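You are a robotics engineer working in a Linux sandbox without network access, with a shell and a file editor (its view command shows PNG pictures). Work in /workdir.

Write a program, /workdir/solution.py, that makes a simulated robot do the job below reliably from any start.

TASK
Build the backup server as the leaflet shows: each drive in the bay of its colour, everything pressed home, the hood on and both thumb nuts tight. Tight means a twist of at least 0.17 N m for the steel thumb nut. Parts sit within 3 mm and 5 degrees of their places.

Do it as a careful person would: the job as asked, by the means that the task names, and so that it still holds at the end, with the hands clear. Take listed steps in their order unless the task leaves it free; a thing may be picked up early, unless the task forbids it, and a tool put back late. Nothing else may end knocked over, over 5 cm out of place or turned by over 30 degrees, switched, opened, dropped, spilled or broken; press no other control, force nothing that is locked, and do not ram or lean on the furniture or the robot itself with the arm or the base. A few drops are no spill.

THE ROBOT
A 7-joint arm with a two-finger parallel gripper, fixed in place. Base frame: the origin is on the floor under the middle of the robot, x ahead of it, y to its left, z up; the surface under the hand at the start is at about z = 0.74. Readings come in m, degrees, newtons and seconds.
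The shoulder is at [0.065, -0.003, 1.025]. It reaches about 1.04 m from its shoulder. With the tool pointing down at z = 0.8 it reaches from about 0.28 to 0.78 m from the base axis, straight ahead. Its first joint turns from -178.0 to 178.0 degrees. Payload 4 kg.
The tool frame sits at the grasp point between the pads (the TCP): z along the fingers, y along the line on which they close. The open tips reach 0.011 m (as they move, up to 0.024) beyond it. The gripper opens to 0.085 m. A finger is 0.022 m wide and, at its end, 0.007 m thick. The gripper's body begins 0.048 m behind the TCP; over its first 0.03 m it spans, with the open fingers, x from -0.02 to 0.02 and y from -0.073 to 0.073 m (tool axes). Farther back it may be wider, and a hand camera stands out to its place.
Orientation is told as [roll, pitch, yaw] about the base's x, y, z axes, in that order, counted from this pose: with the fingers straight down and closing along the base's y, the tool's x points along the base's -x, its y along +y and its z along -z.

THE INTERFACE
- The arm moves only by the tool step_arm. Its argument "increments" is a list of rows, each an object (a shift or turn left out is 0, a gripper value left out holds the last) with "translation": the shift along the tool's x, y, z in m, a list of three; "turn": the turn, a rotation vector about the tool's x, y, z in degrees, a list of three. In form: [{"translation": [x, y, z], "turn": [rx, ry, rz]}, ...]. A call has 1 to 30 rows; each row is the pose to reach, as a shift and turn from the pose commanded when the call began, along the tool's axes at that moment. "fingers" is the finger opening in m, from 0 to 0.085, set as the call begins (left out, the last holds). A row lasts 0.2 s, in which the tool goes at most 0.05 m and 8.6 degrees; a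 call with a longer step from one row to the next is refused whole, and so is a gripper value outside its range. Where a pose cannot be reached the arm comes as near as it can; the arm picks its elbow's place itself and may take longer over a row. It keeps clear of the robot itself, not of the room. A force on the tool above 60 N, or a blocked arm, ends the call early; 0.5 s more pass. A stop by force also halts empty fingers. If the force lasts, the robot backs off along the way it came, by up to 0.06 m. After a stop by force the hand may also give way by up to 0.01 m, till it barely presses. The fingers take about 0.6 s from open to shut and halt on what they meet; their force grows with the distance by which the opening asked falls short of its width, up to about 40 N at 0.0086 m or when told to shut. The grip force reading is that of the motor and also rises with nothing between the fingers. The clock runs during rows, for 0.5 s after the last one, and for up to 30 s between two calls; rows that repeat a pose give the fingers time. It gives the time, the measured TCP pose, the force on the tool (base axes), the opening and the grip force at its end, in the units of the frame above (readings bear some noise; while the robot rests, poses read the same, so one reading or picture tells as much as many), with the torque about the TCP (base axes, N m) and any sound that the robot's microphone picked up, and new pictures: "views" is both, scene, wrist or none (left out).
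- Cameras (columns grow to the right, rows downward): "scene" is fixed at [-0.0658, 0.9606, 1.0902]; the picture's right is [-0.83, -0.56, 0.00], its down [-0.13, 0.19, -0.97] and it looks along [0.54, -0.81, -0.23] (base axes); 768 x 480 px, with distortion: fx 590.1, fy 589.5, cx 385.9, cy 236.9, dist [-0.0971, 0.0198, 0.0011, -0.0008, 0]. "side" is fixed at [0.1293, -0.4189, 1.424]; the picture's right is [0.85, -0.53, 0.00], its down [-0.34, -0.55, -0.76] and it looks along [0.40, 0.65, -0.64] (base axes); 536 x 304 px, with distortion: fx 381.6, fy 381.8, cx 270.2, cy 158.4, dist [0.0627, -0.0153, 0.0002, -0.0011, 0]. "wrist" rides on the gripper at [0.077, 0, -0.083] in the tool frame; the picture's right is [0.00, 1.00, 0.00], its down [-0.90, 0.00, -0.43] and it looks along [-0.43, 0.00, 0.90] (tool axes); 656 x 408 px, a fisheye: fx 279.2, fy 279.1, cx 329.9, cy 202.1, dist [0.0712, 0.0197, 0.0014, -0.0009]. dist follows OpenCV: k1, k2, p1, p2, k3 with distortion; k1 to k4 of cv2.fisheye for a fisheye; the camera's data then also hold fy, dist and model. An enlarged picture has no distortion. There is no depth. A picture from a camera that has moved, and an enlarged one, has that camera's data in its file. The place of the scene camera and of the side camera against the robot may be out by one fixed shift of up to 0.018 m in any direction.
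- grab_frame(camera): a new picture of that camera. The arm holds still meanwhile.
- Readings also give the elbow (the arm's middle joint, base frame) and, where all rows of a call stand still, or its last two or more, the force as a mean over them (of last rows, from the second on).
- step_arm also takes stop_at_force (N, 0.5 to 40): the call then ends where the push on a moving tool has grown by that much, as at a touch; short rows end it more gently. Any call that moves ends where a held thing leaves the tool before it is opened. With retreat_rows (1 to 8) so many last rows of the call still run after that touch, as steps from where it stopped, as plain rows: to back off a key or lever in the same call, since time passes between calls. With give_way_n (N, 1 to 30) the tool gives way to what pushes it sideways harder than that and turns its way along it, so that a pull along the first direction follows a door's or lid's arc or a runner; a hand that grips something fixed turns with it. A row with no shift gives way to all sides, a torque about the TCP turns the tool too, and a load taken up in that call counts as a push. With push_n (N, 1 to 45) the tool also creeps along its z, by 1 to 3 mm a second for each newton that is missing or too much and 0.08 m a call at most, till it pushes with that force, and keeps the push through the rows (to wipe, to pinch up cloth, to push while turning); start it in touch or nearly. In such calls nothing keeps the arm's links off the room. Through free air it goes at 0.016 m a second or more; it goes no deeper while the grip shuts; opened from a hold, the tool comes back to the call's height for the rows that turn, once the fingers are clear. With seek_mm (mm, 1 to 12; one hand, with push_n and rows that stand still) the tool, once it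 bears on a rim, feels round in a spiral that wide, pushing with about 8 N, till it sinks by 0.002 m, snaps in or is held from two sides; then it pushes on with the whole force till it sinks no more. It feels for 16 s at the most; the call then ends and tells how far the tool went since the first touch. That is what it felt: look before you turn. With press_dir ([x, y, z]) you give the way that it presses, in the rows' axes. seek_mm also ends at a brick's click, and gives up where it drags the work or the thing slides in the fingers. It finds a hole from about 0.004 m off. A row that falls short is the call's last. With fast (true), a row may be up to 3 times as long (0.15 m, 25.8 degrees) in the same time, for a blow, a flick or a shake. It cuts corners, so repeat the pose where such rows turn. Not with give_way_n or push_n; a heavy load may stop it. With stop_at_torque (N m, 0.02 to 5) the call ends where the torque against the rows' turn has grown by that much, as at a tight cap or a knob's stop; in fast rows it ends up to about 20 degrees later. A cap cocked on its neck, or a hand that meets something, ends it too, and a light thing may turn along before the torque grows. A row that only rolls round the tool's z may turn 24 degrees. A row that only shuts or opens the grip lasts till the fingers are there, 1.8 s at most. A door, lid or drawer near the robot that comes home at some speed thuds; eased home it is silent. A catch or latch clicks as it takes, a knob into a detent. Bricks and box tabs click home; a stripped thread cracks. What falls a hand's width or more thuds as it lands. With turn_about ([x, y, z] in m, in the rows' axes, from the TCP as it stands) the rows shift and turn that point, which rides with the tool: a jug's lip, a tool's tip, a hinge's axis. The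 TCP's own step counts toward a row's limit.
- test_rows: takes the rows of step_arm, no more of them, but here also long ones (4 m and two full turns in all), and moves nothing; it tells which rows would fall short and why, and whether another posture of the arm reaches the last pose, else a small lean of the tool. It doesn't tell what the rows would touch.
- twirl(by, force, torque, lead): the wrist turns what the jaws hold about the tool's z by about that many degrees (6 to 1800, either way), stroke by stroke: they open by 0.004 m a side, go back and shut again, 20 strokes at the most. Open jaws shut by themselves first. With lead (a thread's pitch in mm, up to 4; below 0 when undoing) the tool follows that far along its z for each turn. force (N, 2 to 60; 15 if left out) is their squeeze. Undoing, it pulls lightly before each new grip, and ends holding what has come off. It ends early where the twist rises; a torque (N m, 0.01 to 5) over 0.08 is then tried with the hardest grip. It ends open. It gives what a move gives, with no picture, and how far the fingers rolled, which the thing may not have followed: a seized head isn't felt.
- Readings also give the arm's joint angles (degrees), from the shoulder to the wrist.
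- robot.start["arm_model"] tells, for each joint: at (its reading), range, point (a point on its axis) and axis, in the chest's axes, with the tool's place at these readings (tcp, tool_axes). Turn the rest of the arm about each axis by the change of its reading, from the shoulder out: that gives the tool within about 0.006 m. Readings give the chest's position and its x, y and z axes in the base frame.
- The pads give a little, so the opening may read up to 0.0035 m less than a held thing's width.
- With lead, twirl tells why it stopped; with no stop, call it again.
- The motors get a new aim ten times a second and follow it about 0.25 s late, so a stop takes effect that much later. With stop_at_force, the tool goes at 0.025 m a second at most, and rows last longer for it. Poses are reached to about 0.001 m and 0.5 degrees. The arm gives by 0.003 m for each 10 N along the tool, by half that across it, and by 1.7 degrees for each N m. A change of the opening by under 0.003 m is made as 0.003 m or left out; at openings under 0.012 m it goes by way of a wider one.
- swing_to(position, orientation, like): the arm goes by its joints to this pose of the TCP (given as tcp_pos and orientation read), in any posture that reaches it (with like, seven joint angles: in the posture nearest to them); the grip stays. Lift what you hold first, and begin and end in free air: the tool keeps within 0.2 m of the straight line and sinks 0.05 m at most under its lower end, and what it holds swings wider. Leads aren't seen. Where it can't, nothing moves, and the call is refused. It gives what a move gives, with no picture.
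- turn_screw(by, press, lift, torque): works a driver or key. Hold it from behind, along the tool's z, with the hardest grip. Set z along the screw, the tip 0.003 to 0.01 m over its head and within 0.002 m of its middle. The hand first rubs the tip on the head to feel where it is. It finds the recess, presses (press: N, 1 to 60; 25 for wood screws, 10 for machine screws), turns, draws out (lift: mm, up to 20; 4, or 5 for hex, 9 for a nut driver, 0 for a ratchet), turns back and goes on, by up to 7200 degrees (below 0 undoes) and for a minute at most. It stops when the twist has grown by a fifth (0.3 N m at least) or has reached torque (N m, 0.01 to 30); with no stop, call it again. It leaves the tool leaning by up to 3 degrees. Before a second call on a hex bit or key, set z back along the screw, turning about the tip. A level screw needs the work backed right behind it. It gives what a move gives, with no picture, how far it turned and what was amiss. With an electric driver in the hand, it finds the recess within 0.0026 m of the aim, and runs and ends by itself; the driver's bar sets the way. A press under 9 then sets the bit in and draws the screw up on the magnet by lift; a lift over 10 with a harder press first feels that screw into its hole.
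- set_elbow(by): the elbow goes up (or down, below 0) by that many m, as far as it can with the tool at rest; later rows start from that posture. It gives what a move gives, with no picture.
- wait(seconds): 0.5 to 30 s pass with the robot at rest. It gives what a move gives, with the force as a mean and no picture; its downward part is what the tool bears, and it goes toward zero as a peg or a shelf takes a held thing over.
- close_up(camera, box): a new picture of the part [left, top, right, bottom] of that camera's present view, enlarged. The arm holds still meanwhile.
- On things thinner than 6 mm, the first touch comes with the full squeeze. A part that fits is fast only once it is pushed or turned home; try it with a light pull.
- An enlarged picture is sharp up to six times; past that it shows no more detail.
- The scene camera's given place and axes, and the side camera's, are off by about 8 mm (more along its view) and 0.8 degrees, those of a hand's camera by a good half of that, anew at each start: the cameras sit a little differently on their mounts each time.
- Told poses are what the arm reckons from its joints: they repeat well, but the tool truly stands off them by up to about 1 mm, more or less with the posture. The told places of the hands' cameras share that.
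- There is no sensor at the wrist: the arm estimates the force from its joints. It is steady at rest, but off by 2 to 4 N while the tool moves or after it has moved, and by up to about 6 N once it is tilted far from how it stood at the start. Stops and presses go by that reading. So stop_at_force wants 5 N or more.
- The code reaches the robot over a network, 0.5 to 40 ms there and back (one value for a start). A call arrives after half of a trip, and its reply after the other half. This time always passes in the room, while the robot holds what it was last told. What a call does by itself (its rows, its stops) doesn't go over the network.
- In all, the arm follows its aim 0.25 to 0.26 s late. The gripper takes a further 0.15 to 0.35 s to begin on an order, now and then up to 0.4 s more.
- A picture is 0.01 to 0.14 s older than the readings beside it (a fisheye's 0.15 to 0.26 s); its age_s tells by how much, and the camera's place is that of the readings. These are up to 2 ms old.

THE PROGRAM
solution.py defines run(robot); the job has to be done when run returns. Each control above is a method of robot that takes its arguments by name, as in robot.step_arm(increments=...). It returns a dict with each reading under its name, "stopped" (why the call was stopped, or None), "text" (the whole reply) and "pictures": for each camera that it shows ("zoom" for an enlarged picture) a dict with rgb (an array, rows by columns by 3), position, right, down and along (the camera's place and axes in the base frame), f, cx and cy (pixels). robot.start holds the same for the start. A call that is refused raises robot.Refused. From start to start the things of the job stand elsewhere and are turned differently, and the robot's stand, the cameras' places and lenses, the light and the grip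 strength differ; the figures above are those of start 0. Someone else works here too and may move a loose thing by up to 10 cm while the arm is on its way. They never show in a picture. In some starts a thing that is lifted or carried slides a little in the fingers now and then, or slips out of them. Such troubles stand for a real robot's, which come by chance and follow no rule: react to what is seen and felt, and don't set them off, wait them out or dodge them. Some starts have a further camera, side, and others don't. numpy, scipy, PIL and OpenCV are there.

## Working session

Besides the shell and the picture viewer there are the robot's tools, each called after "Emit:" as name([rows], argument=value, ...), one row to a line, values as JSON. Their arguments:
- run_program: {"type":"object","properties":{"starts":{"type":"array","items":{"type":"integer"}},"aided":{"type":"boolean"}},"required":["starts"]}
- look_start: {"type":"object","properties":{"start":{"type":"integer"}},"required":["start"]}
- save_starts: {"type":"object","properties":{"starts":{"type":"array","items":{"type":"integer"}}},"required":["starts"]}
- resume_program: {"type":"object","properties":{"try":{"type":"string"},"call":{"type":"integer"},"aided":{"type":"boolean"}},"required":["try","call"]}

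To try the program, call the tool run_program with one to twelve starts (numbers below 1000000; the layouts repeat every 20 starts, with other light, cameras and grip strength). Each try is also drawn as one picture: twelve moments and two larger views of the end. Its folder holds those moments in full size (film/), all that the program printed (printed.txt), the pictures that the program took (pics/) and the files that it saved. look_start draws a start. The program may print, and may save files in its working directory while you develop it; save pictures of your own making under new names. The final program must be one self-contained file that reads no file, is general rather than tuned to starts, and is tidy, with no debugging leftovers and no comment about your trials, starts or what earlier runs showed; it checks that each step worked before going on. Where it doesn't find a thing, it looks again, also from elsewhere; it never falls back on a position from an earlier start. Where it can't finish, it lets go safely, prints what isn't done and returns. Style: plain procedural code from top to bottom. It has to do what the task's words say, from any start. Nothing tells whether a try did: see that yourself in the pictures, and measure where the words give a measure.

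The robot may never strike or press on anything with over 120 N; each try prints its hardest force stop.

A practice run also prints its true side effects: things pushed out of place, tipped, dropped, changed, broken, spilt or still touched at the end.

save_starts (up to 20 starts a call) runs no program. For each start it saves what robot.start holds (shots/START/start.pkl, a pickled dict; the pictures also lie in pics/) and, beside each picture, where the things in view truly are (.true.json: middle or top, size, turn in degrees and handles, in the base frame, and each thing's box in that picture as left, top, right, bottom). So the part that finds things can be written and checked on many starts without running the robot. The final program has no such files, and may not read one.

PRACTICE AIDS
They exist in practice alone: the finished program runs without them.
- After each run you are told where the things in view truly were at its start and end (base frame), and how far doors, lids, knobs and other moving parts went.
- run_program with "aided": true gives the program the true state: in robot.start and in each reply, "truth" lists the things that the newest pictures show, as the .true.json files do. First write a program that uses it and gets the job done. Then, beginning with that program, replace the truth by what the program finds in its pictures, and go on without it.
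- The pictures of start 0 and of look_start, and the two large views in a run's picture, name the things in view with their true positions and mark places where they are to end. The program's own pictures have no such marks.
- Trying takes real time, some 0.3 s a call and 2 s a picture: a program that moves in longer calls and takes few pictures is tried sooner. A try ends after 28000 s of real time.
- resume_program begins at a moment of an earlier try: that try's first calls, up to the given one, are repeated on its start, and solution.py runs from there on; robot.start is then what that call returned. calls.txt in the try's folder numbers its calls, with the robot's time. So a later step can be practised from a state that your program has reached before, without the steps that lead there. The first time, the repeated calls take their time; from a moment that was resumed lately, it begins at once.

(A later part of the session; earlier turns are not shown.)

```bash
cd /workdir; cat src/e_parts.py src/f_find.py
```

```text
# ---------------------------------------------------------------- finding the parts

def ring(radius, height, count=12):
    angles = np.arange(count) * 2 * np.pi / count
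    return np.column_stack([radius * np.cos(angles), radius * np.sin(angles), np.full(count, height)])


def nut_edges():
    """A twelve-sided head with a hole, on a collar that the head covers from above."""
    sides = ring(1, 0) @ turn(UP * 15).T
    edges = []
    for radius, height, face, sag in ((12, 7.5, UP, 0), (12, -3.5, -UP, 0), (6.7, -7.5, -UP, 1.3)):
        edges += outline(ring(radius, height), [(face, unit(side - sag * UP)) for side in sides])
    for height, face in ((7.5, UP), (-7.5, -UP)):
        edges += outline(ring(3.2, height, 8), [(face, face)] * 8)
    return edges


def model_of(kind):
    """A part's edges, and spots on it that bear its colour."""
    size = np.array(KINDS[kind]['size'], float)
    blunt = KINDS[kind].get('blunt', 0)
    edges = box_edges(np.zeros(3), size - blunt)
    spots = np.array(box_edges(np.zeros(3), np.maximum(size - 4, 0.5)))[:, :2].mean(1)
    if kind == 'nut':
        edges, spots = nut_edges(), ring(7.5, 7.5) * MM
    elif kind == 'stick':
        plug = [edge for edge in box_edges(UP * -18, np.array([4.5, 12, 8])) if edge[2][2] + edge[3][2] < 1]
        edges = box_edges(UP * 6, size - UP * 12 - blunt) + [(a, b, unit(m - 0.3 * UP), unit(n - 0.3 * UP)) for a, b, m, n in plug]
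        spots = np.array(box_edges(UP * 6, size - UP * 12 - 4))[:, :2].mean(1)
    elif kind == 'sink':
        fins = np.linspace(-19.4, 19.4, 9)
        edges = [edge for edge in edges if edge[0][2] + edge[1][2] < 0.031 and abs(edge[0][1]) > 0.0199]
        for y, side in itertools.product(fins, (-1, 1)):
            edges += edge_pieces((-20, y + 0.6 * side, 16), (20, y + 0.6 * side, 16), UP, UP, 21)
            edges += edge_pieces((20 * side, y - 0.7, 16), (20 * side, y + 0.7, 16), UP, UP)
        spots = np.array([(x, y, 16) for x in (-18, 0, 18) for y in fins]) * MM
    elif kind == 'fan holder':
        edges = rim_edges(0, 0, 70, 30, 5, 12) + rim_edges(0, 0, 64, 24, 5, 12)
        spots = np.array(rim_edges(0, 0, 67, 27, 5, 8))[:, :2].mean(1)
    return np.array(edges), spots


def board_colour(views):
    grid = np.stack(np.meshgrid(np.linspace(-0.15, 0.15, 20), np.linspace(-0.4, 0.4, 50), [0]), -1).reshape(1, -1, 3)
    colours = []
    for view in views:
        pixels = project(view, carry(world['board'], grid))
        colours += list(sample(view['rgb'], pixels)[sample(open_sight(view), pixels) > 0.99])
    return np.median(colours, axis=0)


def likeness(view, colour):
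    """From 0 to 255, how much each pixel is of that colour and of no other."""
    def shares(rgb, sight):
        ratio = np.log((rgb + 4) / (world['board_colour'] + 4))
        shade = np.dstack([ratio[..., 0] - ratio[..., 1], ratio[..., 2] - ratio[..., 1], 0.25 * ratio.mean(2)]).astype(np.float32)
        gaps = np.array([((shade - np.float32([r, b, 0.25 * light])) ** 2).sum(2) for _, r, b, light in SHADES])
        weights = np.exp((gaps.min(0) - gaps) / 0.02)
        weights *= 255 * sight / weights.sum(0)
        return np.uint8([weights[[shade[0] == name for shade in SHADES]].sum(0) for name in names])

    def make():
        strips = np.array_split(cv2.GaussianBlur(view['rgb'].astype(np.float32), (0, 0), 0.8), 16)
        return np.concatenate(list(map(shares, strips, np.array_split(open_sight(view), 16))), axis=1)
    names = sorted({shade[0] for shade in SHADES} - {'board', 'other'})
    return cached(view, 'shares', make)[names.index(colour)]


def colour_scores(views, frames, spots, colour, cover):
    """For each of many poses, the share of the part's spots at which the views show its colour."""
    total, number = np.zeros((2, len(frames)))
    for view in views:
        shown = spots[~hidden(eye_of(view)[:3, 3], carry(frames[0], spots), cover)]
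        if len(shown):
            pixels = project(view, shown @ frames[:, :3, :3].transpose(0, 2, 1) + frames[:, None, :3, 3])
            total += sample(likeness(view, colour), pixels).sum(1) / 255
            number += sample(open_sight(view), pixels).sum(1)
    return total / (number + 0.2 * len(spots))


def showing(views, point):
    """The views that have the point in them."""
    return [view for view in views if sample(open_sight(view), project(view, point)[None, None])[0, 0] > 0.5]


def known_boxes(without=()):
    """What may cover a part from sight."""
    return base_boxes() + holder_boxes() + loose_boxes(without, opaque=True)


def on_board(point, border=0.0):
    return (np.abs(carry(inverse(world['board']), point)[..., :2]) < np.multiply(BOARD_SIZE[:2], MM / 2) + border).all(-1)


def ground_under(point):
    """Height of the table, the board or the server at that place."""
    on_server = (np.abs(carry(inverse(world['base']), point)[..., :2]) < (0.074, 0.119)).all(-1)
    server = HOOD_TOP if world['parts']['hood']['home'] else FLOOR
    return world['board'][2, 3] + (server * on_server - BOARD_SIZE[2] * ~on_board(point)) * MM


def blobs(views, colour, height, width, without, count):
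    """Places at that height over or near the board where the views agree on a patch of the colour.

    With no colour, on a patch that is unlike its surroundings. What known things cover does not count."""
    cover = base_boxes() + leaflet_boxes() + loose_boxes(without, opaque=True) + holder_boxes() * (colour in (None, 'wood'))
    cell, shape = 0.002, (290, 560)
    corner = world['board'] @ pose((-0.29, -0.52, height))
    coarse = np.stack(np.meshgrid(np.arange(0.5, shape[0], 2), np.arange(0.5, shape[1], 2), [0]), -1).reshape(-1, 3) * cell
    total, number = np.zeros((2, shape[1], shape[0]), np.float32)
    for view in views:
        eye = eye_of(view)[:3, 3]
        covered = np.concatenate([hidden(eye, eye + 1.6 * (carry(corner, rows) - eye), cover) for rows in np.array_split(coarse, 20)])
        free = cv2.erode(cv2.resize(1 - covered.reshape(shape[1] // 2, -1).astype(np.float32), shape), np.ones((3, 3)))
        free *= top_view(view, open_sight(view), corner, shape, cell)
        if colour:
            patch = top_view(view, cv2.blur(likeness(view, colour) / np.float32(255), (3, 3)), corner, shape, cell)
        else:
            laid_out = top_view(view, np.log(cv2.blur(view['rgb'].astype(np.float32), (3, 3)) + 8), corner, shape, cell)
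            contrasts = [np.abs(laid_out - np.roll(laid_out, int(side * width / cell), axis)).max(2) for side in (-1.2, 1.2) for axis in (0, 1)]
            patch = np.clip(np.min(contrasts, axis=0) / 0.25, 0, 1)
        total += np.sqrt(np.maximum(patch, 0)) * free
        number += free
    evidence = cv2.GaussianBlur((total / (number + 0.5)) ** 3, (0, 0), width / cell / 3)
    evidence = evidence - cv2.GaussianBlur(evidence, (0, 0), width / cell / 1.5)
    border = -0.025 if colour == 'wood' else 0.03 * world['surveys']
    evidence *= cv2.resize(on_board(carry(corner, coarse), border).reshape(shape[1] // 2, -1).astype(np.float32), shape)
    rows, columns = np.nonzero((evidence == cv2.dilate(evidence, np.ones((9, 9)))) & (evidence > 0.1 * evidence.max()))
    best = np.argsort(-evidence[rows, columns])[:count]
    return [carry(corner, (columns[k] * cell, rows[k] * cell, 0)) for k in best]


def symmetries(kind, outline=False):
    """The turns that leave a part as it is, or at least its outline."""
    if kind == 'nut':
        return turn(np.outer(np.arange(0, 360, 30), UP))
    reversible = kind in ('fan', 'filter') or outline and 'bare' in KINDS[kind]
    return turn([(0, 0, 0), (0, 0, 180), (180, 0, 0), (0, 180, 0)][:4 if reversible else 2])


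def nearest_twin(kind, frame, other, outline=False):
    """Of the poses that are as good as `frame`, the one that is turned least from the other."""
    twins = frame[:3, :3] @ symmetries(kind, outline)
    return pose(frame[:3, 3], twins[np.argmax((twins * other[:3, :3]).sum((1, 2)))])


def best_distinct(kind, frames, scores, count):
    chosen, left = [], frames[np.argsort(-scores)[:8000]]
    while len(left) and len(chosen) < count:
        chosen.append(left[0])
        alike = np.einsum('sij,nij->ns', left[0][:3, :3] @ symmetries(kind, True), left[:, :3, :3]).max(1) > 2.85
        left = left[~alike | (np.linalg.norm(left[:, :3, 3] - left[0][:3, 3], axis=1) > 4 * MM)]
    return np.array(chosen)


def guesses(kind, place, span, upright):
    """Poses to try near a place: standing on the ground, or else lying and leaning in any way."""
    chance = np.random.default_rng(1)
    count = 6000 if upright else 50000
    frames = np.tile(np.eye(4), (count, 1, 1))
    axes = turn(np.outer(chance.uniform(0, 360, count), UP))
    lift = np.zeros(count)
    if not upright:
        faces = turn([(0, 0, 0), (90, 0, 0), (-90, 0, 0), (0, 90, 0), (0, -90, 0), (180, 0, 0)])
        leaning = chance.random(count) < 0.6
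        axes = turn(chance.normal(size=(count, 3)) * np.outer(leaning, [1, 1, 0]) * (45 if kind == 'nut' else 25)) @ axes @ faces[chance.integers(0, 6, count)]
        lift = leaning * chance.exponential(0.0015 if kind == 'nut' else 0.01, count)
    frames[:, :3, :3] = axes
    frames[:, :3, 3] = place + chance.normal(size=(count, 3)) * span
    rests = np.max([np.abs(axes[:, 2]) @ half - axes[:, 2] @ box[:3, 3] for box, half in part_boxes(kind, np.eye(4))], axis=0)
    if kind == 'nut':
        rests = np.max(-axes[:, 2] @ np.concatenate([ring(12, 7.5), ring(12, -3.5), ring(6.7, -7.5)]).T, axis=1) * MM
    frames[:, 2, 3] = ground_under(frames[:, :3, 3]) + rests + lift + chance.normal(size=count) * MM
    return frames


def match(views, kind, colour, frames, leeway, cover, count=2, blurs=(2 * MM, MM)):
    """The poses that the search reaches from the best few of these frames, with their scores, the best first."""
    edges, spots = model_of(kind)
    chance = np.random.default_rng(2)

    def coloured(trial):
        return 0.4 * colour_scores(views, trial, spots, colour, cover) if colour else 0

    def rate(trial, blur):
        scores = []
        for some in np.array_split(trial, len(trial) // 2000 + 1):
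            total, number = sum(np.array(edge_scores(view, some, edges, blur)) for view in views)
            scores.append(coloured(some) + total / np.sqrt((number + 3) * (number.mean() + 3)))
        return np.concatenate(scores)
    if len(frames) > count:
        frames = best_distinct(kind, frames, rate(frames, blurs[0]), len(frames) // 150)
        for stride, blur in zip((1, 0.8, 0.6, 0.4), np.repeat(blurs[:2], 2)):
            steps = many_poses(np.vstack([np.zeros(6), chance.normal(size=(29, 6))]) * leeway * stride)
            trial = frames[:, None] @ steps
            scores = rate(trial.reshape(-1, 4, 4), blur).reshape(len(frames), -1)
            frames = trial[np.arange(len(frames)), scores.argmax(1)]
        frames = best_distinct(kind, frames, scores.max(1), count)
    return sorted((search(views, edges, start, leeway, cover, blurs, coloured, 200) for start in frames), key=lambda fit: -fit[1])


def hunt(views, kind, colour, without):
    """Where a part may stand upright in views of the whole board: poses with their scores, the best first."""
    size, cover = size_of(kind), known_boxes(without)
    found = []
    for place in blobs(views, colour, standing_height(kind) + size[2] / 2, max(size[:2]), without, 8):
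        near = showing(views, place)
        if len(near) >= 2:
            found.append(match(near, kind, colour, guesses(kind, place, 0.003 + max(size[:2]) / 8, True), leeways(2, 1, 0.5, 4), cover)[0])
    found.sort(key=lambda fit: -fit[1])
    return [fit for k, fit in enumerate(found) if all(apart(fit[0], other)[0] > 0.012 for other, _ in found[:k])]


def taken(name, frames):
    """Which of these poses belong to another part of the same kind."""
    kind = world['parts'][name]['kind']
    places = [part['pose'][:3, 3] for other, part in world['parts'].items() if other != name and part['kind'] == kind and part['pose'] is not None]
    return (np.linalg.norm(frames[:, None, :3, 3] - np.reshape(places, (-1, 3)), axis=2) < 0.018).any(1)


def can_rest(name, frame):
    """Whether a part can stay at that pose: in touch with something, and not sunk into the table or the server."""
    solids = part_boxes(world['parts'][name]['kind'], frame)
    return (clearance(solids, obstacles([name])) < 5 * MM and lowest_point(solids) > TABLE_Z - 7 * MM
            and clearance(solids[:1], base_boxes()[:2] + leaflet_boxes()) > -6 * MM)


def closest_fit(views, name, frames, leeway, count=1, lying=False):
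    """The best fit that close views give from these frames: its pose and, from 0 to 1, how sure it is."""
    part, cover = world['parts'][name], known_boxes([name])
    kind, colour = part['kind'], part['colour']
    edges, spots = model_of(kind)
    if len(frames) > 1:
        frames = frames[~taken(name, frames)]
    fits = []
    for frame, _ in match(views, kind, None if lying and colour == 'steel' else colour, frames, leeway, cover, count, (1.5 * MM, 0.8 * MM, 0.4 * MM)):
        frame, share = fit_edges(views, edges, frame, leeway, cover)
        painted = colour == 'steel' or colour_scores(views, frame[None], spots, colour, cover)[0] > 0.25
        fits.append((frame, painted * can_rest(name, frame) * (share + 1.5 * balance(views, frame, edges, cover)) / 2))
    return max(fits, key=lambda fit: fit[1])


def balance(views, frame, edges, cover):
    """How well a model's edges show, giving those along each of its three axes nearly the same say."""
    sums = np.zeros((3, 2))
    for view in views:
        shown = edges[in_sight(view, frame, edges, cover)]
        along = np.abs(shown[:, 1] - shown[:, 0]).argmax(1)
        for axis in set(along):
            sums[axis] += np.ravel(edge_scores(view, frame[None], shown[along == axis], 0.4 * MM))
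    say = np.minimum(sums[:, 1], 4)
    return say @ (sums[:, 0] / (sums[:, 1] + 1e-6)) / max(say.sum(), 6)


def right_way_up(views, name, frame):
    """The pose or its upside-down twin: the one nearer to the last known, unless a toppled part's marks say otherwise."""
    part = world['parts'][name]
    kind, size = part['kind'], size_of(part['kind'])
    frame = nearest_twin(kind, frame, world['base'] if part['pose'] is None else part['pose'], True)
    if 'bare' not in KINDS[kind] or abs(frame[2, 2]) > 0.8:
        return frame
    across, along = np.eye(3)[np.argsort(size[:2])] * size
    spots = np.array([across * side + along * t for side in (-0.5, 0.5) for t in np.linspace(-0.3, 0.3, 13)]) + UP * KINDS[kind]['bare'] * MM
    twins = [frame, frame @ pose(axes=turn([180, 0, 0]))]
    plain = [colour_scores(views, twin[None], spots, part['colour'], known_boxes([name]) + [(frame, size / 2)])[0] for twin in twins]
    return twins[int(plain[1] > 1.5 * plain[0] + 0.1)]


def recognise(views, name, place):
    """The pose of a part that stands, leans or lies near a place, and how sure it is."""
    kind = world['parts'][name]['kind']
    span = 0.003 + max(size_of(kind)) / 12
    upright, sureness = closest_fit(views, name, guesses(kind, place, 2 * span, True), leeways(2, 1.2, 0.3, 5), 3)
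    fits = [(upright, sureness + (0.04 if kind == 'nut' else 0.1))]
    if kind == 'nut' or sureness < SURE:
        fits.append(closest_fit(views, name, upright[None], leeways(2.5, 2.5, 7, 6)))
    for wider in (1, 2.5):
        if max(fit[1] for fit in fits) < SURE:
            fits.append(closest_fit(views, name, guesses(kind, place, wider * span, False), leeways(2, 2, 7, 7), 5, lying=True))
    frame, sureness = max(fits, key=lambda fit: fit[1])
    sunk = ground_under(frame[:3, 3]) + standing_height(kind) - frame[2, 3]
    if frame is upright and abs(sunk) < 2.5 * MM:
        frame = shifted(levelled(frame), UP * sunk)
    return right_way_up(views, name, frame), sureness


# ---------------------------------------------------------------- keeping track of the parts

def remember(name, frame):
    """Stores a part's pose, and the holder that it stands in if it hasn't been handled yet."""
    part = world['parts'][name]
    kind = part['kind']
    part['pose'] = nearest_twin(kind, frame, world['base'] if part['pose'] is None else part['pose'])
    if 'holder' in KINDS[kind] and kind != 'fan' and not part['handled'] and angle(part['pose'][:3, 2], UP) < 5:
        note_stand(kind, levelled(part['pose']))


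def note_stand(kind, frame):
    world['stands'] = [stand for stand in world['stands'] if apart(stand[1], frame)[0] > 0.015] + [(kind, frame)]


def take_stock():
    """Surveys the board, from new sides each time, and finds the parts that stand on it. Returns the views."""
    world['surveys'] += 1
    views = []
    for k, y in enumerate(np.linspace(0.43, -0.43, 9 + world['surveys'] // 3 % 3)):
        slant = 0.1 + 0.17 * (-1) ** (k + world['surveys'] + 1), -0.3 * y
        views += look(carry(world['board'], (-0.075, y, 0)), 0.3, slant, 0.42, 180)
    world['board_colour'] = board_colour(views)
    loose = [name for kind in ('drive', 'stick', 'hood', 'memory', 'filter', 'sink', 'fan', 'nut')
             for name, part in world['parts'].items() if part['kind'] == kind and not part['home']]
    for name in loose:
        part = world['parts'][name]
        fits = [frame for frame, score in hunt(views, part['kind'], part['colour'], [name]) if score > 0.6 and not taken(name, frame[None])[0]]
        if fits:
            remember(name, fits[0])
        else:
            part['pose'] = None
    if all(kind != 'fan' for kind, _ in world['stands']):
        fits = [frame for frame, score in hunt(views, 'fan holder', 'wood', ['fan']) if score > 0.5 and on_board(frame[:3, 3], -0.02)]
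        if fits:
            note_stand('fan', shifted(levelled(fits[0]), UP * (standing_height('fan') - standing_height('fan holder'))))
    return views


def look_round(name, frame, radius):
    """Two close views of a part, from new sides on which little is in the way."""
    part = world['parts'][name]
    points = carry(frame, model_of(part['kind'])[0][:, 0])
    slants = ring(0.36, 1, 8) @ turn(UP * 17 * part['looks']).T
    part['looks'] += 1
    merit = np.array([np.mean(~hidden(frame[:3, 3] + 0.26 * slant, points, known_boxes([name]))) for slant in slants])
    first = np.argmax(merit - 0.1 * slants[:, 0])
    second = np.argmax(merit + np.linalg.norm(slants - slants[first], axis=1))
    return [view for k in (first, second) for view in look(frame[:3, 3], radius, slants[k, :2], 0.25)]


def inspect(name, frame):
    """Looks closely at a place; returns the part's pose there, or None. A doubtful fit has to come again from other sides."""
    kind, before = world['parts'][name]['kind'], None
    for _ in range(3):
        views = look_round(name, frame, 0.04 + max(size_of(kind)) / 2)
        frame, sureness = recognise(views, name, frame[:3, 3]) if len(views) == 2 else (frame, 0)
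        if sureness < DOUBTFUL:
            return None
        gap, twist = apart(nearest_twin(kind, frame, before, True), before) if before is not None else (np.inf, np.inf)
        if sureness > SURE or gap < 3 * MM and twist < 8:
            return frame
        before = frame
    return None


def survey_for(name):
    """Places where a new survey shows the part standing, or a patch like it."""
    part = world['parts'][name]
    views = take_stock()
    size, colour = size_of(part['kind']), None if part['colour'] == 'steel' else part['colour']
    patches = blobs(views, colour, min(size) / 2, np.median(size), [name], 4)
    return [part['pose']] + [pose(place) for place in patches]


def locate(name):
    """Finds a part in close views: where it was last seen, else wherever new surveys show something like it."""
    part = world['parts'][name]
    last = part['pose']
    for attempt in range(4):
        for lead in survey_for(name) + [last] if attempt else [last]:
            frame = None if lead is None else inspect(name, lead)
            if frame is not None:
                remember(name, frame)
                return True
    part['pose'] = None
    return False
```

```bash
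cd /workdir; cat src/g_plan.py src/h_job.py; cat src/y_shim.py; cat dev/ed.py dev/resume_head.py dev/sum.py dev/L.sh
```

```text
# ---------------------------------------------------------------- choosing grasps

def pad_area(kind, tool, width):
    """How many square millimetres of a pad bear on the part; the tool is given in the part's frame."""
    pad = np.stack(np.meshgrid(np.arange(-10.5, 11), [0], -np.arange(0.5, 30)), -1).reshape(-1, 3) * MM + UP * tip_reach(width)
    return np.sum((np.abs(carry(tool, pad)) < size_of(kind) / 2).all(1))


def grips(kind, frame):
    """Ways to hold a part that stands or lies at that pose: (cost, the tool in the part's frame, width)."""
    size, depth = size_of(kind), KINDS[kind]['depth'] * MM
    leans = (0, 7, -7, 15, -15, 22, -22, 30, -30, 38, -38, 45, -45, 52, -52, 60, -60, 75, -75, 90, -90, 105, -105, 135, -135, 180)
    along_and_round = [(0, 0), (0, 90), (0, -90)]
    if kind == 'hood':
        along_and_round = [(offset, 0) for offset in (0, 0.01, -0.01, 0.02, -0.02)] + [(0, roll) for roll in (15, -15, 25, -25, 38, -38)]
    for yaw, lean, (offset, roll) in itertools.product(range(0, 360, 15 if kind == 'nut' else 90), leans, along_and_round):
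        axes = tool_axes(yaw) @ turn([roll, 0, 0]) @ turn([0, lean, 0])
        slope = angle(frame[:3, :3] @ axes[:, 2], -UP)
        width = size[0] - 0.6 * MM if kind == 'nut' and not roll else np.abs(axes[:, 1]) @ size
        if slope > 62 or width > 0.076 or abs(roll) == 90 and abs(lean) > (0 if kind == 'nut' else 38):
            continue
        for short in (0, 0.2, 0.4):
            if axes[2, 2] < -0.45:
                tips = UP * (size[2] / 2 - (0.6 - short) * depth) + axes[:, 2] * 0.4 * depth + (0, offset, 0)
            else:
                thickness = np.min(size / (np.abs(axes[:, 2]) + 1e-6))
                tips = axes[:, 2] * (min(thickness, depth) * (1 - short) - thickness / 2)
            tool = pose(tips - axes[:, 2] * tip_reach(width), axes)
            over = lowest_point(hand_boxes(frame @ tool, width)[:4]) - ground_under(frame[:3, 3])
            tool = shifted(tool, frame[2, :3] * max(1.2 * MM - over, 0))
            area = pad_area(kind, tool, width)
            if area >= 6:
                across = 0.3 if kind == 'sink' and yaw % 180 else 20 * (width - min(size[:2])) * (kind != 'nut')
                yield slope / 40 + 60 * abs(offset) + abs(roll) / 10 * (kind == 'hood') + 2 * short + across + 30 / area, tool, width


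def room_for(name, frame, grip, fixed, gaps, least=0.5 * MM):
    """How far to open the fingers beyond the part to come down on it at that pose, and what that costs; or None."""
    _, grasp, width = grip
    tool, body = frame @ grasp, part_boxes(world['parts'][name]['kind'], frame)
    joints = joints_for(tool)
    if joints is None or joints_for(shifted(tool, UP * 0.045)) is None:
        return None
    options = []
    for gap in gaps:
        hand = hand_boxes(tool, width + 2 * gap) + hand_boxes(tool, width)[:4]
        room = min(clearance(hand, fixed + body[1:], way_out(tool) * 0.12), clearance(hand[4:-4], body[:1]))
        if room > least:
            options.append((max(4 - room / MM, 0) / 3 + (gaps[0] - gap) * 60 + max(abs(joints[6]) - 90, 0) / 300, width + 2 * gap))
        if room > 4 * MM:
            break
    return min(options, default=None)


def takeable(name, frame, least):
    """The grips with which the hand can take the part at that pose: (cost, grip, opening), the simplest first."""
    part, fixed = world['parts'][name], obstacles([name])
    options = []
    for grip in grips(part['kind'], frame):
        room = room_for(name, frame, grip, fixed, [gap * MM for gap in (7, 4.5, 2.5)], least)
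        if room:
            tool = frame @ grip[1]
            refusals = sum(abs(tool[:3, 1] @ other[:3, 1]) > 0.8 and apart(tool, other)[0] < 0.02 for other in part['refused'])
            options.append((grip[0] + room[0] + 2 * refusals, grip, room[1]))
    return sorted(options, key=lambda option: option[0])


def entry_height(name):
    """How far over its seat a part is when it meets its slot or stud."""
    if name == 'hood':
        return STUD_TOP * MM - HOOD_SEAT * MM + standing_height('hood')
    return (STUD_TOP + 7.5 - NUT_SEAT if name in STUDS else SLOTS[name][4] - FLOOR) * MM


def rim_height(name):
    """How far over its seat a part is held up if it misses its way in."""
    return (STUD_TOP - HOOD_TOP + 3) * MM if name == 'hood' else entry_height(name)


def hover_over(name, goal, held, seated):
    """The tool's pose with the part just over its goal."""
    return within_reach(shifted(goal, UP * (0.013 + (entry_height(name) if seated else 0.018))) @ inverse(held))


def best_move(name, frame, options, place, seated=False):
    """The simplest of these grips that takes the part from that pose to the place: (grip, opening, its turn there); or None."""
    kind, fixed = world['parts'][name]['kind'], obstacles([name])
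    moves = []
    for (cost, grip, opening), (k, twist) in itertools.product(options, enumerate(symmetries(kind))):
        goal = place @ pose(axes=twist)
        slope = angle((goal @ grip[1])[:3, 2], -UP)
        upset = kind in ('memory', 'stick', 'filter', 'drive') and k > 0 and frame[2, 2] > 0.8
        askew = abs(grip[1][2, 1]) > 0.01
        if slope < 63 and not (seated and askew):
            moves.append((cost + 3 * upset + slope / 80 + apart(goal, frame)[1] / 600, grip, opening, twist))
    best, least, dead_ends = None, np.inf, 0
    for cost, grip, opening, twist in sorted(moves, key=lambda move: move[0]):
        if cost >= least or dead_ends > 8:
            break
        goal, held = place @ pose(axes=twist), inverse(grip[1])
        room = room_for(name, goal, grip, fixed, [3 * MM, 2 * MM])
        height = entry_height(name) + 0.015 if seated else 0
        if room and cost + room[0] < least and joints_for(shifted(goal @ grip[1], UP * height)) is not None:
            if route(shifted(frame @ grip[1], UP * 0.03), hover_over(name, goal, held, seated), (name, held, grip[2])):
                best, least = (grip, opening, twist), cost + room[0]
            else:
                dead_ends += 1
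    return best


def resting_places(name, frame):
    """Places to put a part down for a new grip: empty holders, then free spots, upright and as it lies now."""
    kind = world['parts'][name]['kind']
    others = loose_boxes([name])
    for stand_kind, stand in sorted(world['stands'], key=lambda stand: apart(stand[1], frame)[0]):
        if stand_kind == kind and clearance(part_boxes(kind, stand), others) > 3 * MM:
            yield stand
    tilt = pose(axes=frame[:3, :3] if frame[2, 2] < 0.8 else np.eye(3))
    face = np.abs(tilt[2, :3]).argmax()
    flat = turn(unit(np.cross(tilt[:3, face] * tilt[2, face], UP)) * angle(tilt[:3, face] * tilt[2, face], UP)) @ tilt[:3, :3]
    spots = [carry(world['board'], (x, y, 0)) for x in np.arange(-0.11, 0.1, 0.025) for y in np.arange(-0.36, 0.37, 0.025)]
    spots.sort(key=lambda spot: np.linalg.norm(spot - frame[:3, 3]) + np.linalg.norm(spot - world['base'][:3, 3]))
    fixed = obstacles([name])[2:]
    for axes in [np.eye(3)] * (kind in ('sink', 'fan', 'hood', 'nut')) + [flat] * int(frame[2, 2] < 0.8):
        used = []
        for spot, yaw in itertools.product(spots, range(0, 360, 45)):
            place = pose(spot, turn(UP * yaw) @ axes)
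            place = shifted(place, UP * (spot[2] - lowest_point(part_boxes(kind, place))))
            fresh = all(yaw != other[1] or np.linalg.norm(spot - other[0]) > 0.06 for other in used)
            if fresh and len(used) < 40 and clearance(part_boxes(kind, place), fixed) > (0.012 if kind == 'hood' else 0.03):
                used.append((spot, yaw))
                yield place


def plan_move(name, frame, detours=2, least=0.5 * MM):
    """A grip and a goal for the part at that pose: its seat (None), or else a place from which it gets there.

    `least` is the room that the hand must have as it takes the part."""
    options = takeable(name, frame, least)
    move = best_move(name, frame, options, seat_of(name), seated=True)
    if move or not detours or not options:
        return move and (*move, None)
    for place in resting_places(name, frame):
        if detours < 2 and place[2, 2] < 0.8:
            break
        move = best_move(name, frame, options, place)
        if move and plan_move(name, place @ pose(axes=move[2]), int(place[2, 2] < 0.8)):
            return (*move, place)
    return None


# ---------------------------------------------------------------- picking and placing

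def top_of(name):
    part = world['parts'][name]
    return part['pose'][2, 3] + np.abs(part['pose'][2, :3]) @ size_of(part['kind']) / 2


def holding(width):
    return max(width - 5 * MM, 1.5 * MM) < world['reading']['grip_width'] < width + 3 * MM


def let_go():
    """Opens the fingers just clear of whatever is between them and leaves upward."""
    set_fingers(world['reading']['grip_width'] + 6 * MM)
    rise(0.04, way_out(world['tool']), stop_at_force=12)


def still_there(name):
    """A last look from just over a part; less will do where a new search has found it at the same place."""
    part = world['parts'][name]
    view = snapshot(part['pose'][:3, 3], 0.025 + max(size_of(part['kind'])) / 2)
    edges, cover = model_of(part['kind'])[0], known_boxes([name])
    found, share = fit_edges([view], edges, part['pose'], np.array([0.7 * MM] * 3 + [0.4] * 3), cover, (1.2 * MM, 0.7 * MM))
    again = np.linalg.norm(part['pose'][:3, 3] - part['checked']) < 3 * MM
    part['checked'] = part['pose'][:3, 3]
    return (share + 1.5 * balance([view], found, edges, cover)) / 2 > (0.3 if again else DOUBTFUL)


def pick_up(name, grip, opening):
    """Takes the part and lifts it a little; returns the load, or None with the hand clear."""
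    part = world['parts'][name]
    _, grasp, width = grip
    tool = part['pose'] @ grasp
    way = way_out(tool)
    height = np.clip(top_of(name) + 0.022 - lowest_point(hand_boxes(tool, opening)), 0.03, 0.06)
    set_fingers(opening)
    if travel(within_reach(shifted(tool, way * height))):
        rise(0.03)
        part['pose'] = None
        return None
    if not still_there(name):
        return None
    if slide(tool, stop_at_force=9) and apart(world['tool'], tool)[0] > 2.5 * MM:
        part['refused'].append(tool)
        rise(0.05, way)
        return None
    set_fingers(0)
    part.update(handled=True, fast=False, presses=0)
    held = pose((inverse(world['tool']) @ part['pose'])[:3, 3] * [1, 0, 1], inverse(grasp)[:3, :3])
    if not holding(width) or rise(0.03, stop_at_force=20) or not holding(width):
        let_go()
        return None
    return name, held, width


def set_down(load, goal):
    """Carries the load to a resting place and lowers it till it bears; False if it didn't get there."""
    name, held, width = load
    hover = hover_over(name, goal, held, False)
    travel(hover, load)
    if apart(world['tool'], hover)[0] > 0.025 or not holding(width):
        return False
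    slide(shifted(goal, -UP * MM) @ inverse(held), stride=0.004, stop_at_force=6)
    return holding(width)


def bring_over_seat(load, twist):
    """Carries the load to just over its seat and looks where the base now stands; False if it didn't get there."""
    name, held, width = load
    for _ in range(3):
        goal = seat_of(name) @ pose(axes=twist)
        hover = hover_over(name, goal, held, True)
        stop = travel(hover, load)
        if stop == 'no way there' or not holding(width):
            return False
        if stop:
            rise(0.015, stop_at_force=15)
        if apart(world['tool'], hover)[0] > 0.04:
            continue
        view = snapshot(carry(world['base'], (0, 0, 0.05)), 0.13) if name == 'hood' else snapshot(goal[:3, 3] + UP * 0.02, 0.09)
        follow_base([view], loose_boxes([name], opaque=True) + part_boxes(world['parts'][name]['kind'], world['tool'] @ held)[:3])
        if np.linalg.norm((seat_of(name) - goal)[:3, 3]) < 5 * MM:
            return holding(width)
    return False


def insert(load, twist):
    """Lowers the load into its slot or onto its studs, feels for the way in where it catches, and presses it home.

    False if it stays on the rim or leaves the hand."""
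    name, held, width = load
    part = world['parts'][name]
    goal = seat_of(name) @ pose(axes=twist)
    world['snapped'] = False

    def height():
        return (world['tool'] @ held)[2, 3] - goal[2, 3]
    for spiral in (4, 9):
        if not slide(shifted(goal, UP * (entry_height(name) + 5 * MM)) @ inverse(held), stop_at_force=12):
            slide(goal @ inverse(held), stride=0.004, stop_at_force=7)
        if holding(width) and (height() > rim_height(name) - 3 * MM or name in STUDS):
            press(8, seek_mm=spiral)
        for force, highest in ((18, np.inf), (40, 0.013)):
            if holding(width) and name not in STUDS and height() < highest:
                press(force, give_way_n=2)
        if not holding(width):
            return False
        press(2, rows=6, give_way_n=2)
        part['fast'] = world['snapped'] if KINDS[part['kind']].get('latch') else name not in STUDS and abs(height()) < 3 * MM
        if part['fast'] or height() < rim_height(name) - 3 * MM:
            return True
        rise(0.012, stop_at_force=15)
    return False


def move_part(name):
    """Takes a part from where it is to its seat, or to a place for a better grip; puts it back if it can't."""
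    part = world['parts'][name]
    origin = part['pose']
    move = plan_move(name, origin) or plan_move(name, origin, least=-4.5 * MM)
    if move is None:
        take_stock()
        part['pose'] = origin
        return
    grip, opening, twist, place = move
    load = pick_up(name, grip, opening)
    if load is None:
        return
    placed = bring_over_seat(load, twist) and insert(load, twist) if place is None else set_down(load, place @ pose(axes=twist))
    if not placed and holding(load[2]) and not set_down(load, origin) and holding(load[2]):
        rise(TABLE_Z - lowest_point(moving_boxes(world['tool'], load, slid=False)), stop_at_force=6)
    end = world['tool'] @ load[1]
    if holding(load[2]):
        part['pose'] = end
    elif np.linalg.norm((end - origin)[:2, 3]) > 0.07:
        part['pose'] = shifted(end, UP * (ground_under(end[:3, 3]) + standing_height(part['kind']) - end[2, 3]))
    let_go()


# ---------------------------------------------------------------- making parts fast

def check_seat(name):
    """Looks at the base and at a part that should be in its seat; False if the part isn't clearly seen there."""
    part = world['parts'][name]
    if part['pose'] is None or np.linalg.norm((part['pose'] - seat_of(name))[:2, 3]) > 0.012:
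        return False
    views = look_round(name, seat_of(name), 0.1)
    base = follow_base(views, loose_boxes(opaque=True)) if len(views) == 2 else None
    if base is None:
        return False
    seen = base @ inverse(world['base'])
    guess = shifted(seen @ seat_of(name), UP * 2 * MM)
    found, sureness = closest_fit(views, name, guess[None], leeways(1, 3, 0.5 if part['fast'] else 1.5, 8 if name in STUDS else 1))
    if sureness < (DOUBTFUL if part['fast'] else SURE):
        return False
    part['pose'] = nearest_twin(part['kind'], inverse(seen) @ found, part['pose'], True)
    return height_in_seat(name) is not None


def height_in_seat(name):
    """How high a part stands over its seat; None if it is not well in its slot or on its stud."""
    part, seat = world['parts'][name], seat_of(name)
    offset = (part['pose'] - seat)[:3, 3]
    askew, highest = apart(nearest_twin(part['kind'], part['pose'], seat), seat)[1] > 4.5, max(rim_height(name) - 4 * MM, 5 * MM)
    if name in STUDS:
        askew, highest = angle(part['pose'][:3, 2], UP) > 10, 0.012
    return None if askew or np.hypot(*offset[:2]) > 2.8 * MM or not -3 * MM < offset[2] < highest else offset[2]


def pressing_pose(name):
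    """The tool's pose with the tips of the shut fingers on top of a seated part; None if there is no room."""
    seat, fixed = seat_of(name), obstacles([name])
    top = seat[:3, 3] + UP * size_of(world['parts'][name]['kind'])[2] / 2
    for lean, spin in itertools.product((0, 10, -10, 20, -20, 30, -30, 40, -40), (180, 90, 270, 0)):
        axes = tool_axes(tilt_and_yaw(seat[:3, :3])[1] + spin) @ turn([0, lean, 0])
        tool = pose(top - axes[:, 2] * tip_reach(0) + axes[:, 0] * 0.011 * np.sign(np.round(axes[2, 0], 2)), axes)
        if joints_for(shifted(tool, UP * 0.012)) is not None and clearance(hand_boxes(shifted(tool, -UP * 5 * MM), 0), fixed, UP * 0.1) > 3 * MM:
            return tool
    return None


def press_on_top(name, height):
    """Presses a part home from above, slowly, and feels whether it is down. A latch that stays silent is tried twice."""
    part, tool = world['parts'][name], pressing_pose(name)
    latch = KINDS[part['kind']].get('latch')
    set_fingers(0)
    world['snapped'] = False
    if tool is None or travel(within_reach(shifted(tool, UP * (height + 0.012)))):
        return rise(0.03)
    if slide(shifted(tool, -UP * 0.016), stride=0.002, stop_at_force=40):
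        press(8, rows=5)
    down = abs((world['tool'] - tool)[2, 3]) < 3 * MM
    if down and latch and not (part['fast'] or world['snapped']):
        press(45)
        rise(-4 * MM, hold=3)
        press(2, rows=6)
    part['fast'] = part['fast'] or world['snapped'] or down and (not latch or part['presses'] > 1)
    rise(0.03)


def tighten(name):
    """Runs a nut down its stud until the twist has risen."""
    part = world['parts'][name]
    spot = np.append(seat_of(name)[:2, 3], top_of(name) - 8 * MM)
    inward = unit(np.cross(UP, spot - world['shoulder']))
    yaw = np.degrees(np.arctan2(*(spot - world['shoulder'])[1::-1])) + 180
    for lean in np.arange(0, 15, 0.5):
        axes = tool_axes(yaw, -inward * lean)
        tool = pose(spot - axes[:, 2] * tip_reach(0.0235), axes)
        if joints_for(tool) is not None:
            break
    set_fingers(0.036)
    stop = travel(within_reach(shifted(tool, UP * 0.02))) or slide(tool, stop_at_force=9)
    for _ in range(5):
        stop = stop or take_reading(world['robot'].twirl(by=1800, force=15, torque=0.25, lead=1.0))['stopped']
    part['fast'] = bool(stop) and 'torque asked for' in stop
    set_fingers(0.036)
    rise(0.04, stop_at_force=12)


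def install(name):
    """Brings a part home, whatever happens to it on the way; False if that can't be done."""
    part = world['parts'][name]
    for _ in range(14):
        if not check_seat(name) and not locate(name):
            return False
        height = height_in_seat(name)
        if height is not None and part['fast'] and height < min(2 + part['presses'], 5) * MM:
            part.update(home=True, pose=seat_of(name))
            return True
        if height is None or part['presses'] > 3:
            move_part(name)
            continue
        part['presses'] += 1
        if name in STUDS:
            tighten(name)
        else:
            press_on_top(name, height)
    return False


def run(robot):
    wake_up(robot)
    if not find_base():
        print('Not done: the server base was not found.')
        return
    take_stock()
    for name, _, _ in STEPS:
        if not install(name):
            break
    rise(0.05)
    left = [name for name, part in world['parts'].items() if not part['home']]
    print('Not done: ' + ', '.join(left) + '.' if left else 'The server is built.')


# ---- development shim
import builtins, pickle, time, traceback, sys
_log = open('log.txt', 'a')
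_t0 = time.time()
DEV = dict(calls=0, truth={}, views=[], last=None)
np.set_printoptions(suppress=True, linewidth=250, precision=1)
def log(*a):
    builtins.print('[%d %.0fs]' % (DEV['calls'], time.time() - _t0), *a, file=_log, flush=True)
def print(*a):
    log('PRINT', *a); builtins.print(*a)
_KNOWN = ('clock','tcp_pos','orientation','contact_force','torque','grip_width','gripper_force','joint angles','elbow','chest','joints allow','mean force','stopped','stops so')
def _f(T):
    if T is None: return 'None'
    t, y = tilt_and_yaw(T[:3, :3] if T[2, 2] > -.3 else T[:3, :3] @ TOOL_DOWN); return '%s y%.1f t%s' % (T[:3, 3] * 1000, y, t[:2])
class Spy:
    def __init__(self, robot):
        self._r = robot; self.Refused = robot.Refused; self.start = robot.start
        DEV['truth0'] = robot.start.get('truth')
    def __getattr__(self, name):
        f = getattr(self._r, name)
        def call(**kw):
            r = f(**kw); DEV['calls'] += 1
            if r.get('truth') is not None and (r.get('pictures') or name == 'close_up'): DEV['last'] = r['truth']
            if 'tcp_pos' in r and name != 'close_up':
                o = ' '.join('%s=%s' % (k[:7], round(float(v), 4) if k != 'increments' else len(v)) for k, v in kw.items() if k not in ('like', 'position', 'orientation', 'press_dir', 'views'))
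                log('  ', name[:5], o, 't%.0f' % r['clock'], np.array(r['tcp_pos']) * 1000, r['orientation'], 'F', r['contact_force'], 'w%.1f' % (r['grip_width'] * 1000), 'J', np.round(r['joint angles']).astype(int).tolist(),
                    (r['stopped'] or '')[:70], [l[:160] for l in r['text'].split('\n') if l and not l.startswith(_KNOWN)] or '')
            return r
        return call
_snapshot = snapshot
def _state():
    return pickle.loads(pickle.dumps({k: x for k, x in world.items() if k not in ('robot', 'reading', 'lens')}))
def snapshot(*a, **k):
    v = _snapshot(*a, **k)
    v['call'] = DEV['calls']; v['truth'] = DEV['last']
    fr = sys._getframe(1); tag = []
    while fr and len(tag) < 4:
        tag.append(fr.f_code.co_name); fr = fr.f_back
    DEV['views'].append(dict({k: x for k, x in v.items() if k != 'rgb'}, tag=tag, args=a, state=_state()))
    log('   PIC', len(DEV['views']) - 1, tag[:3])
    return v
_NAMES = {'fan': 'cooling fan', 'filter': 'dust filter', 'hood': 'clear server hood', 'memory': 'memory module', 'sink': 'heat sink', 'stick': 'boot stick', 'nut': 'steel thumb nut'}
def _true(name, T):
    if T is None or not DEV['last']: return ''
    k = 'base' if name == 'base' else world['parts'][name]['kind']
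    ts = [t for t in DEV['last'] if t['name'] == _NAMES.get(k, 'server base' if k == 'base' else name.replace(' ', ' disk '))]
    if not ts: return 'TRUE unseen'
    p = carry(T, (0, 0, {'hood': -.0705, 'base': .075}.get(k, 0)))
    t = min(ts, key=lambda t: np.linalg.norm(p - t['centre']))
    return 'ERR %s dyaw %.1f tilt %.0f/%s' % ((p - t['centre']) * 1000, (tilt_and_yaw(T[:3, :3])[1] - t['yaw']) % 180 - 90, angle(T[:3, 2], UP), t['tilt'])
def _wrap(fn, show):
    g = globals()[fn]
    def w(*a, **k):
        t = time.process_time(); r = g(*a, **k)
        log(fn.upper(), show(a, r), '(%.0fs)' % (time.process_time() - t) if time.process_time() - t > 3 else ''); return r
    globals()[fn] = w
_wrap('recognise', lambda a, r: '%s %.2f %s %s' % (a[1], r[1], _f(r[0]), _true(a[1], r[0])))
_wrap('closest_fit', lambda a, r: ' . %s n%d %.2f %s' % (a[1], len(a[2]), r[1], _true(a[1], r[0])))
_wrap('follow_base', lambda a, r: '%s %s' % (_f(r), _true('base', r)))
_wrap('take_stock', lambda a, r: ' '.join('%s:%s' % (n[:6], None if p['pose'] is None else (p['pose'][:2, 3] * 1000).astype(int)) for n, p in world['parts'].items() if not p['home']) + ' stands %d' % len(world['stands']))
_wrap('find_base', lambda a, r: '%s %s %s' % (r, _f(world['base']), world['mount_error'] * [1e3, 1e3, 1e3, 1, 1, 1]))
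_wrap('still_there', lambda a, r: '%s %s %s' % (a[0], r, _true(a[0], world['parts'][a[0]]['pose'])))
_wrap('pick_up', lambda a, r: '%s %s' % (a[0], 'FAILED' if r is None else 'ok'))
_wrap('press_on_top', lambda a, r: '%s %s' % (a[0], world['parts'][a[0]]['fast']))
_wrap('check_seat', lambda a, r: '%s %s %s' % (a[0], r, '' if not r else 'h %.1f %s' % (height_in_seat(a[0]) * 1e3, _true(a[0], world['parts'][a[0]]['pose']))))
_wrap('tighten', lambda a, r: '%s %s' % (a[0], world['parts'][a[0]]['fast']))
_wrap('bring_over_seat', lambda a, r: '%s %s %s' % (a[0][0], r or 'FAILED', _true(a[0][0], world['tool'] @ a[0][1])))
_wrap('set_down', lambda a, r: '%s %s' % (a[0][0], r or 'FAILED'))
_wrap('insert', lambda a, r: '%s %s fast %s %s' % (a[0][0], r or 'FAILED', world['parts'][a[0][0]]['fast'], (world['tool'] @ a[0][1] - seat_of(a[0][0]))[:3, 3] * 1000))
_plan_move = plan_move
def plan_move(name, frame, detours=2, least=0.0005):
    t = time.process_time(); r = _plan_move(name, frame, detours, least)
    if detours == 2: log('PLAN', name, r and ('cost %.1f' % r[0][0], _f(frame @ r[0][1]), 'w %.0f open %.0f' % (r[0][2] * 1e3, r[1] * 1e3), 'twist %.0f' % np.linalg.norm(turn_vector(r[2])), _f(r[3])), '%.0fs' % (time.process_time() - t))
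    return r
_install = install
def install(name):
    log('=== INSTALL', name); DEV.setdefault('marks', {})[name] = (DEV['calls'], _state())
    r = _install(name); log('=== DONE' if r else '=== FAILED', name)
    _save(); return r
def _save(): pickle.dump(dict(views=DEV['views'], truth0=DEV['truth0'], marks=DEV.get('marks')), open('views.pkl', 'wb'))
_run = run
def run(robot):
    try:
        _run(Spy(robot))
    except Exception:
        log(traceback.format_exc()); raise
    finally:
        _save()
    log('END')
def sub(f,a,b):
    f='/workdir/src/'+f; s=open(f).read(); assert s.count(a)==1,(f,s.count(a),a); open(f,'w').write(s.replace(a,b))
def fn(f,name,new):
    """replace a whole top-level function"""
    import re
    f='/workdir/src/'+f; s=open(f).read()
    m=re.search(r'^def %s\(.*?(?=^\n\n|\Z)'%name,s,re.S|re.M); assert m,name
    open(f,'w').write(s[:m.start()]+new.strip('\n')+'\n'+s[m.end():])

def restore_state(robot, run_dir, call):
    """state as of the newest picture at or before that call"""
    d = pickle.load(open('/workdir/' + run_dir + '/views.pkl', 'rb'))
    cands = [(v['call'], v['state']) for v in d['views'] if v['call'] <= call] + [m for m in d['marks'].values() if m[0] <= call]
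    st = sorted(cands, key=lambda c: c[0])[-1][1]
    world.update(st); world['robot'] = robot
    DEV['calls'] = call
    reply = robot.grab_frame(camera='wrist'); world['lens'] = reply['pictures']['wrist']
    take_reading(robot.wait(seconds=0.5))
    for p in world['parts'].values():
        for k, v in dict(refused=[], blocked=0).items(): p.setdefault(k, v)
import re,sys,glob
for f in sys.argv[1:]:
    print('##',f)
    for block in open(f+'/log.txt').read().split('=== INSTALL ')[1:]:
        name=block.split('\n')[0]; out=[]
        for l in block.split('\n'):
            m=re.match(r'\[(\d+) \d+s\] (.*)',l)
            if not m: continue
            c,t=m.groups()
            if t.startswith('=== DROPPED'): out=['DROP@%s %s'%(c,'src' if 'source' in t else 'seat')]
            elif 'left the tool' in t: out.append('SLIP@'+c)
            elif t.startswith('RECOGNISE'):
                s=re.search(r' (\d\.\d\d) ',t).group(1); e=re.search(r'ERR \[(.*?)\].*tilt (\S+)',t)
                d=sum(float(x)**2 for x in e.group(1).split())**.5 if e else -1
                out.append('R%s/%.0f%s'%(s[1:] if s[0]=='0' else '1.',d,'' if not e or e.group(2)=='0/0' or d>8 else '('+e.group(2)+')'))
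            elif t.startswith('PLAN'): out.append('noplan' if ' None ' in t[:len(name)+12] else 'P'+re.search(r"'w (\d+)",t).group(1)+('' if "'None')" in t else 'via'))
            elif t.startswith('TAKE_STOCK'): out.append('S')
            elif t.startswith('STILL_THERE') and 'False' in t: out.append('!still')
            elif t.startswith('PICK_UP') and 'FAILED' in t: out.append('!pick@'+c)
            elif t.startswith(('BRING','SET_DOWN')) and 'FAILED' in t: out.append('!'+t[:5].lower()+'@'+c)
            elif t.startswith('INSERT'): out.append('!ins@'+c if 'FAILED' in t else 'I*' if 'fast True' in t else 'I')
            elif t.startswith('PRESS_ON'): out.append('press'+'*'*('True' in t))
            elif t.startswith('TIGHTEN'): out.append('T' if 'True' in t else '!T')
            elif t.startswith('CHECK_SEAT') and 'True' in t:
                e=re.search(r'h (\S+) ERR \[(.*?)\].*tilt (\S+)',t)
                if e: out.append('h%s%s'%(e.group(1),'' if sum(float(x)**2 for x in e.group(2).split())<6 and float(e.group(3).split('/')[1])<4 else '[%s|%s]'%(','.join('%.0f'%float(x) for x in e.group(2).split()),e.group(3))))
            elif t.startswith('=== FAILED'): out.append('FAILED@'+c)
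            elif 'above 60' in t or 'blocked' in t or re.search(r'force.* \d+ ?N',t): out.append('FORCE@'+c)
        s=' '.join(out)
        if not re.fullmatch(r'R\S+ P\d+ I\*? (h\S+ )?(T )?h-?[01]\.\d',s): print(' ',name[:8]+':',s[:420])
L () 
{ 
    awk -F'[][ ]' -v a=$2 -v b=$3 '$2>=a && $2<=b' runs/$1/log.txt | grep -v "PIC \|CLOSEST" | sed 's/step_ increme=//; s/ [0-9]*s\]/]/; s/stopped in row/row/; s/the force on the tool changed by as much as was.*/touch/' | cut -c1-${4:-210}
}
```

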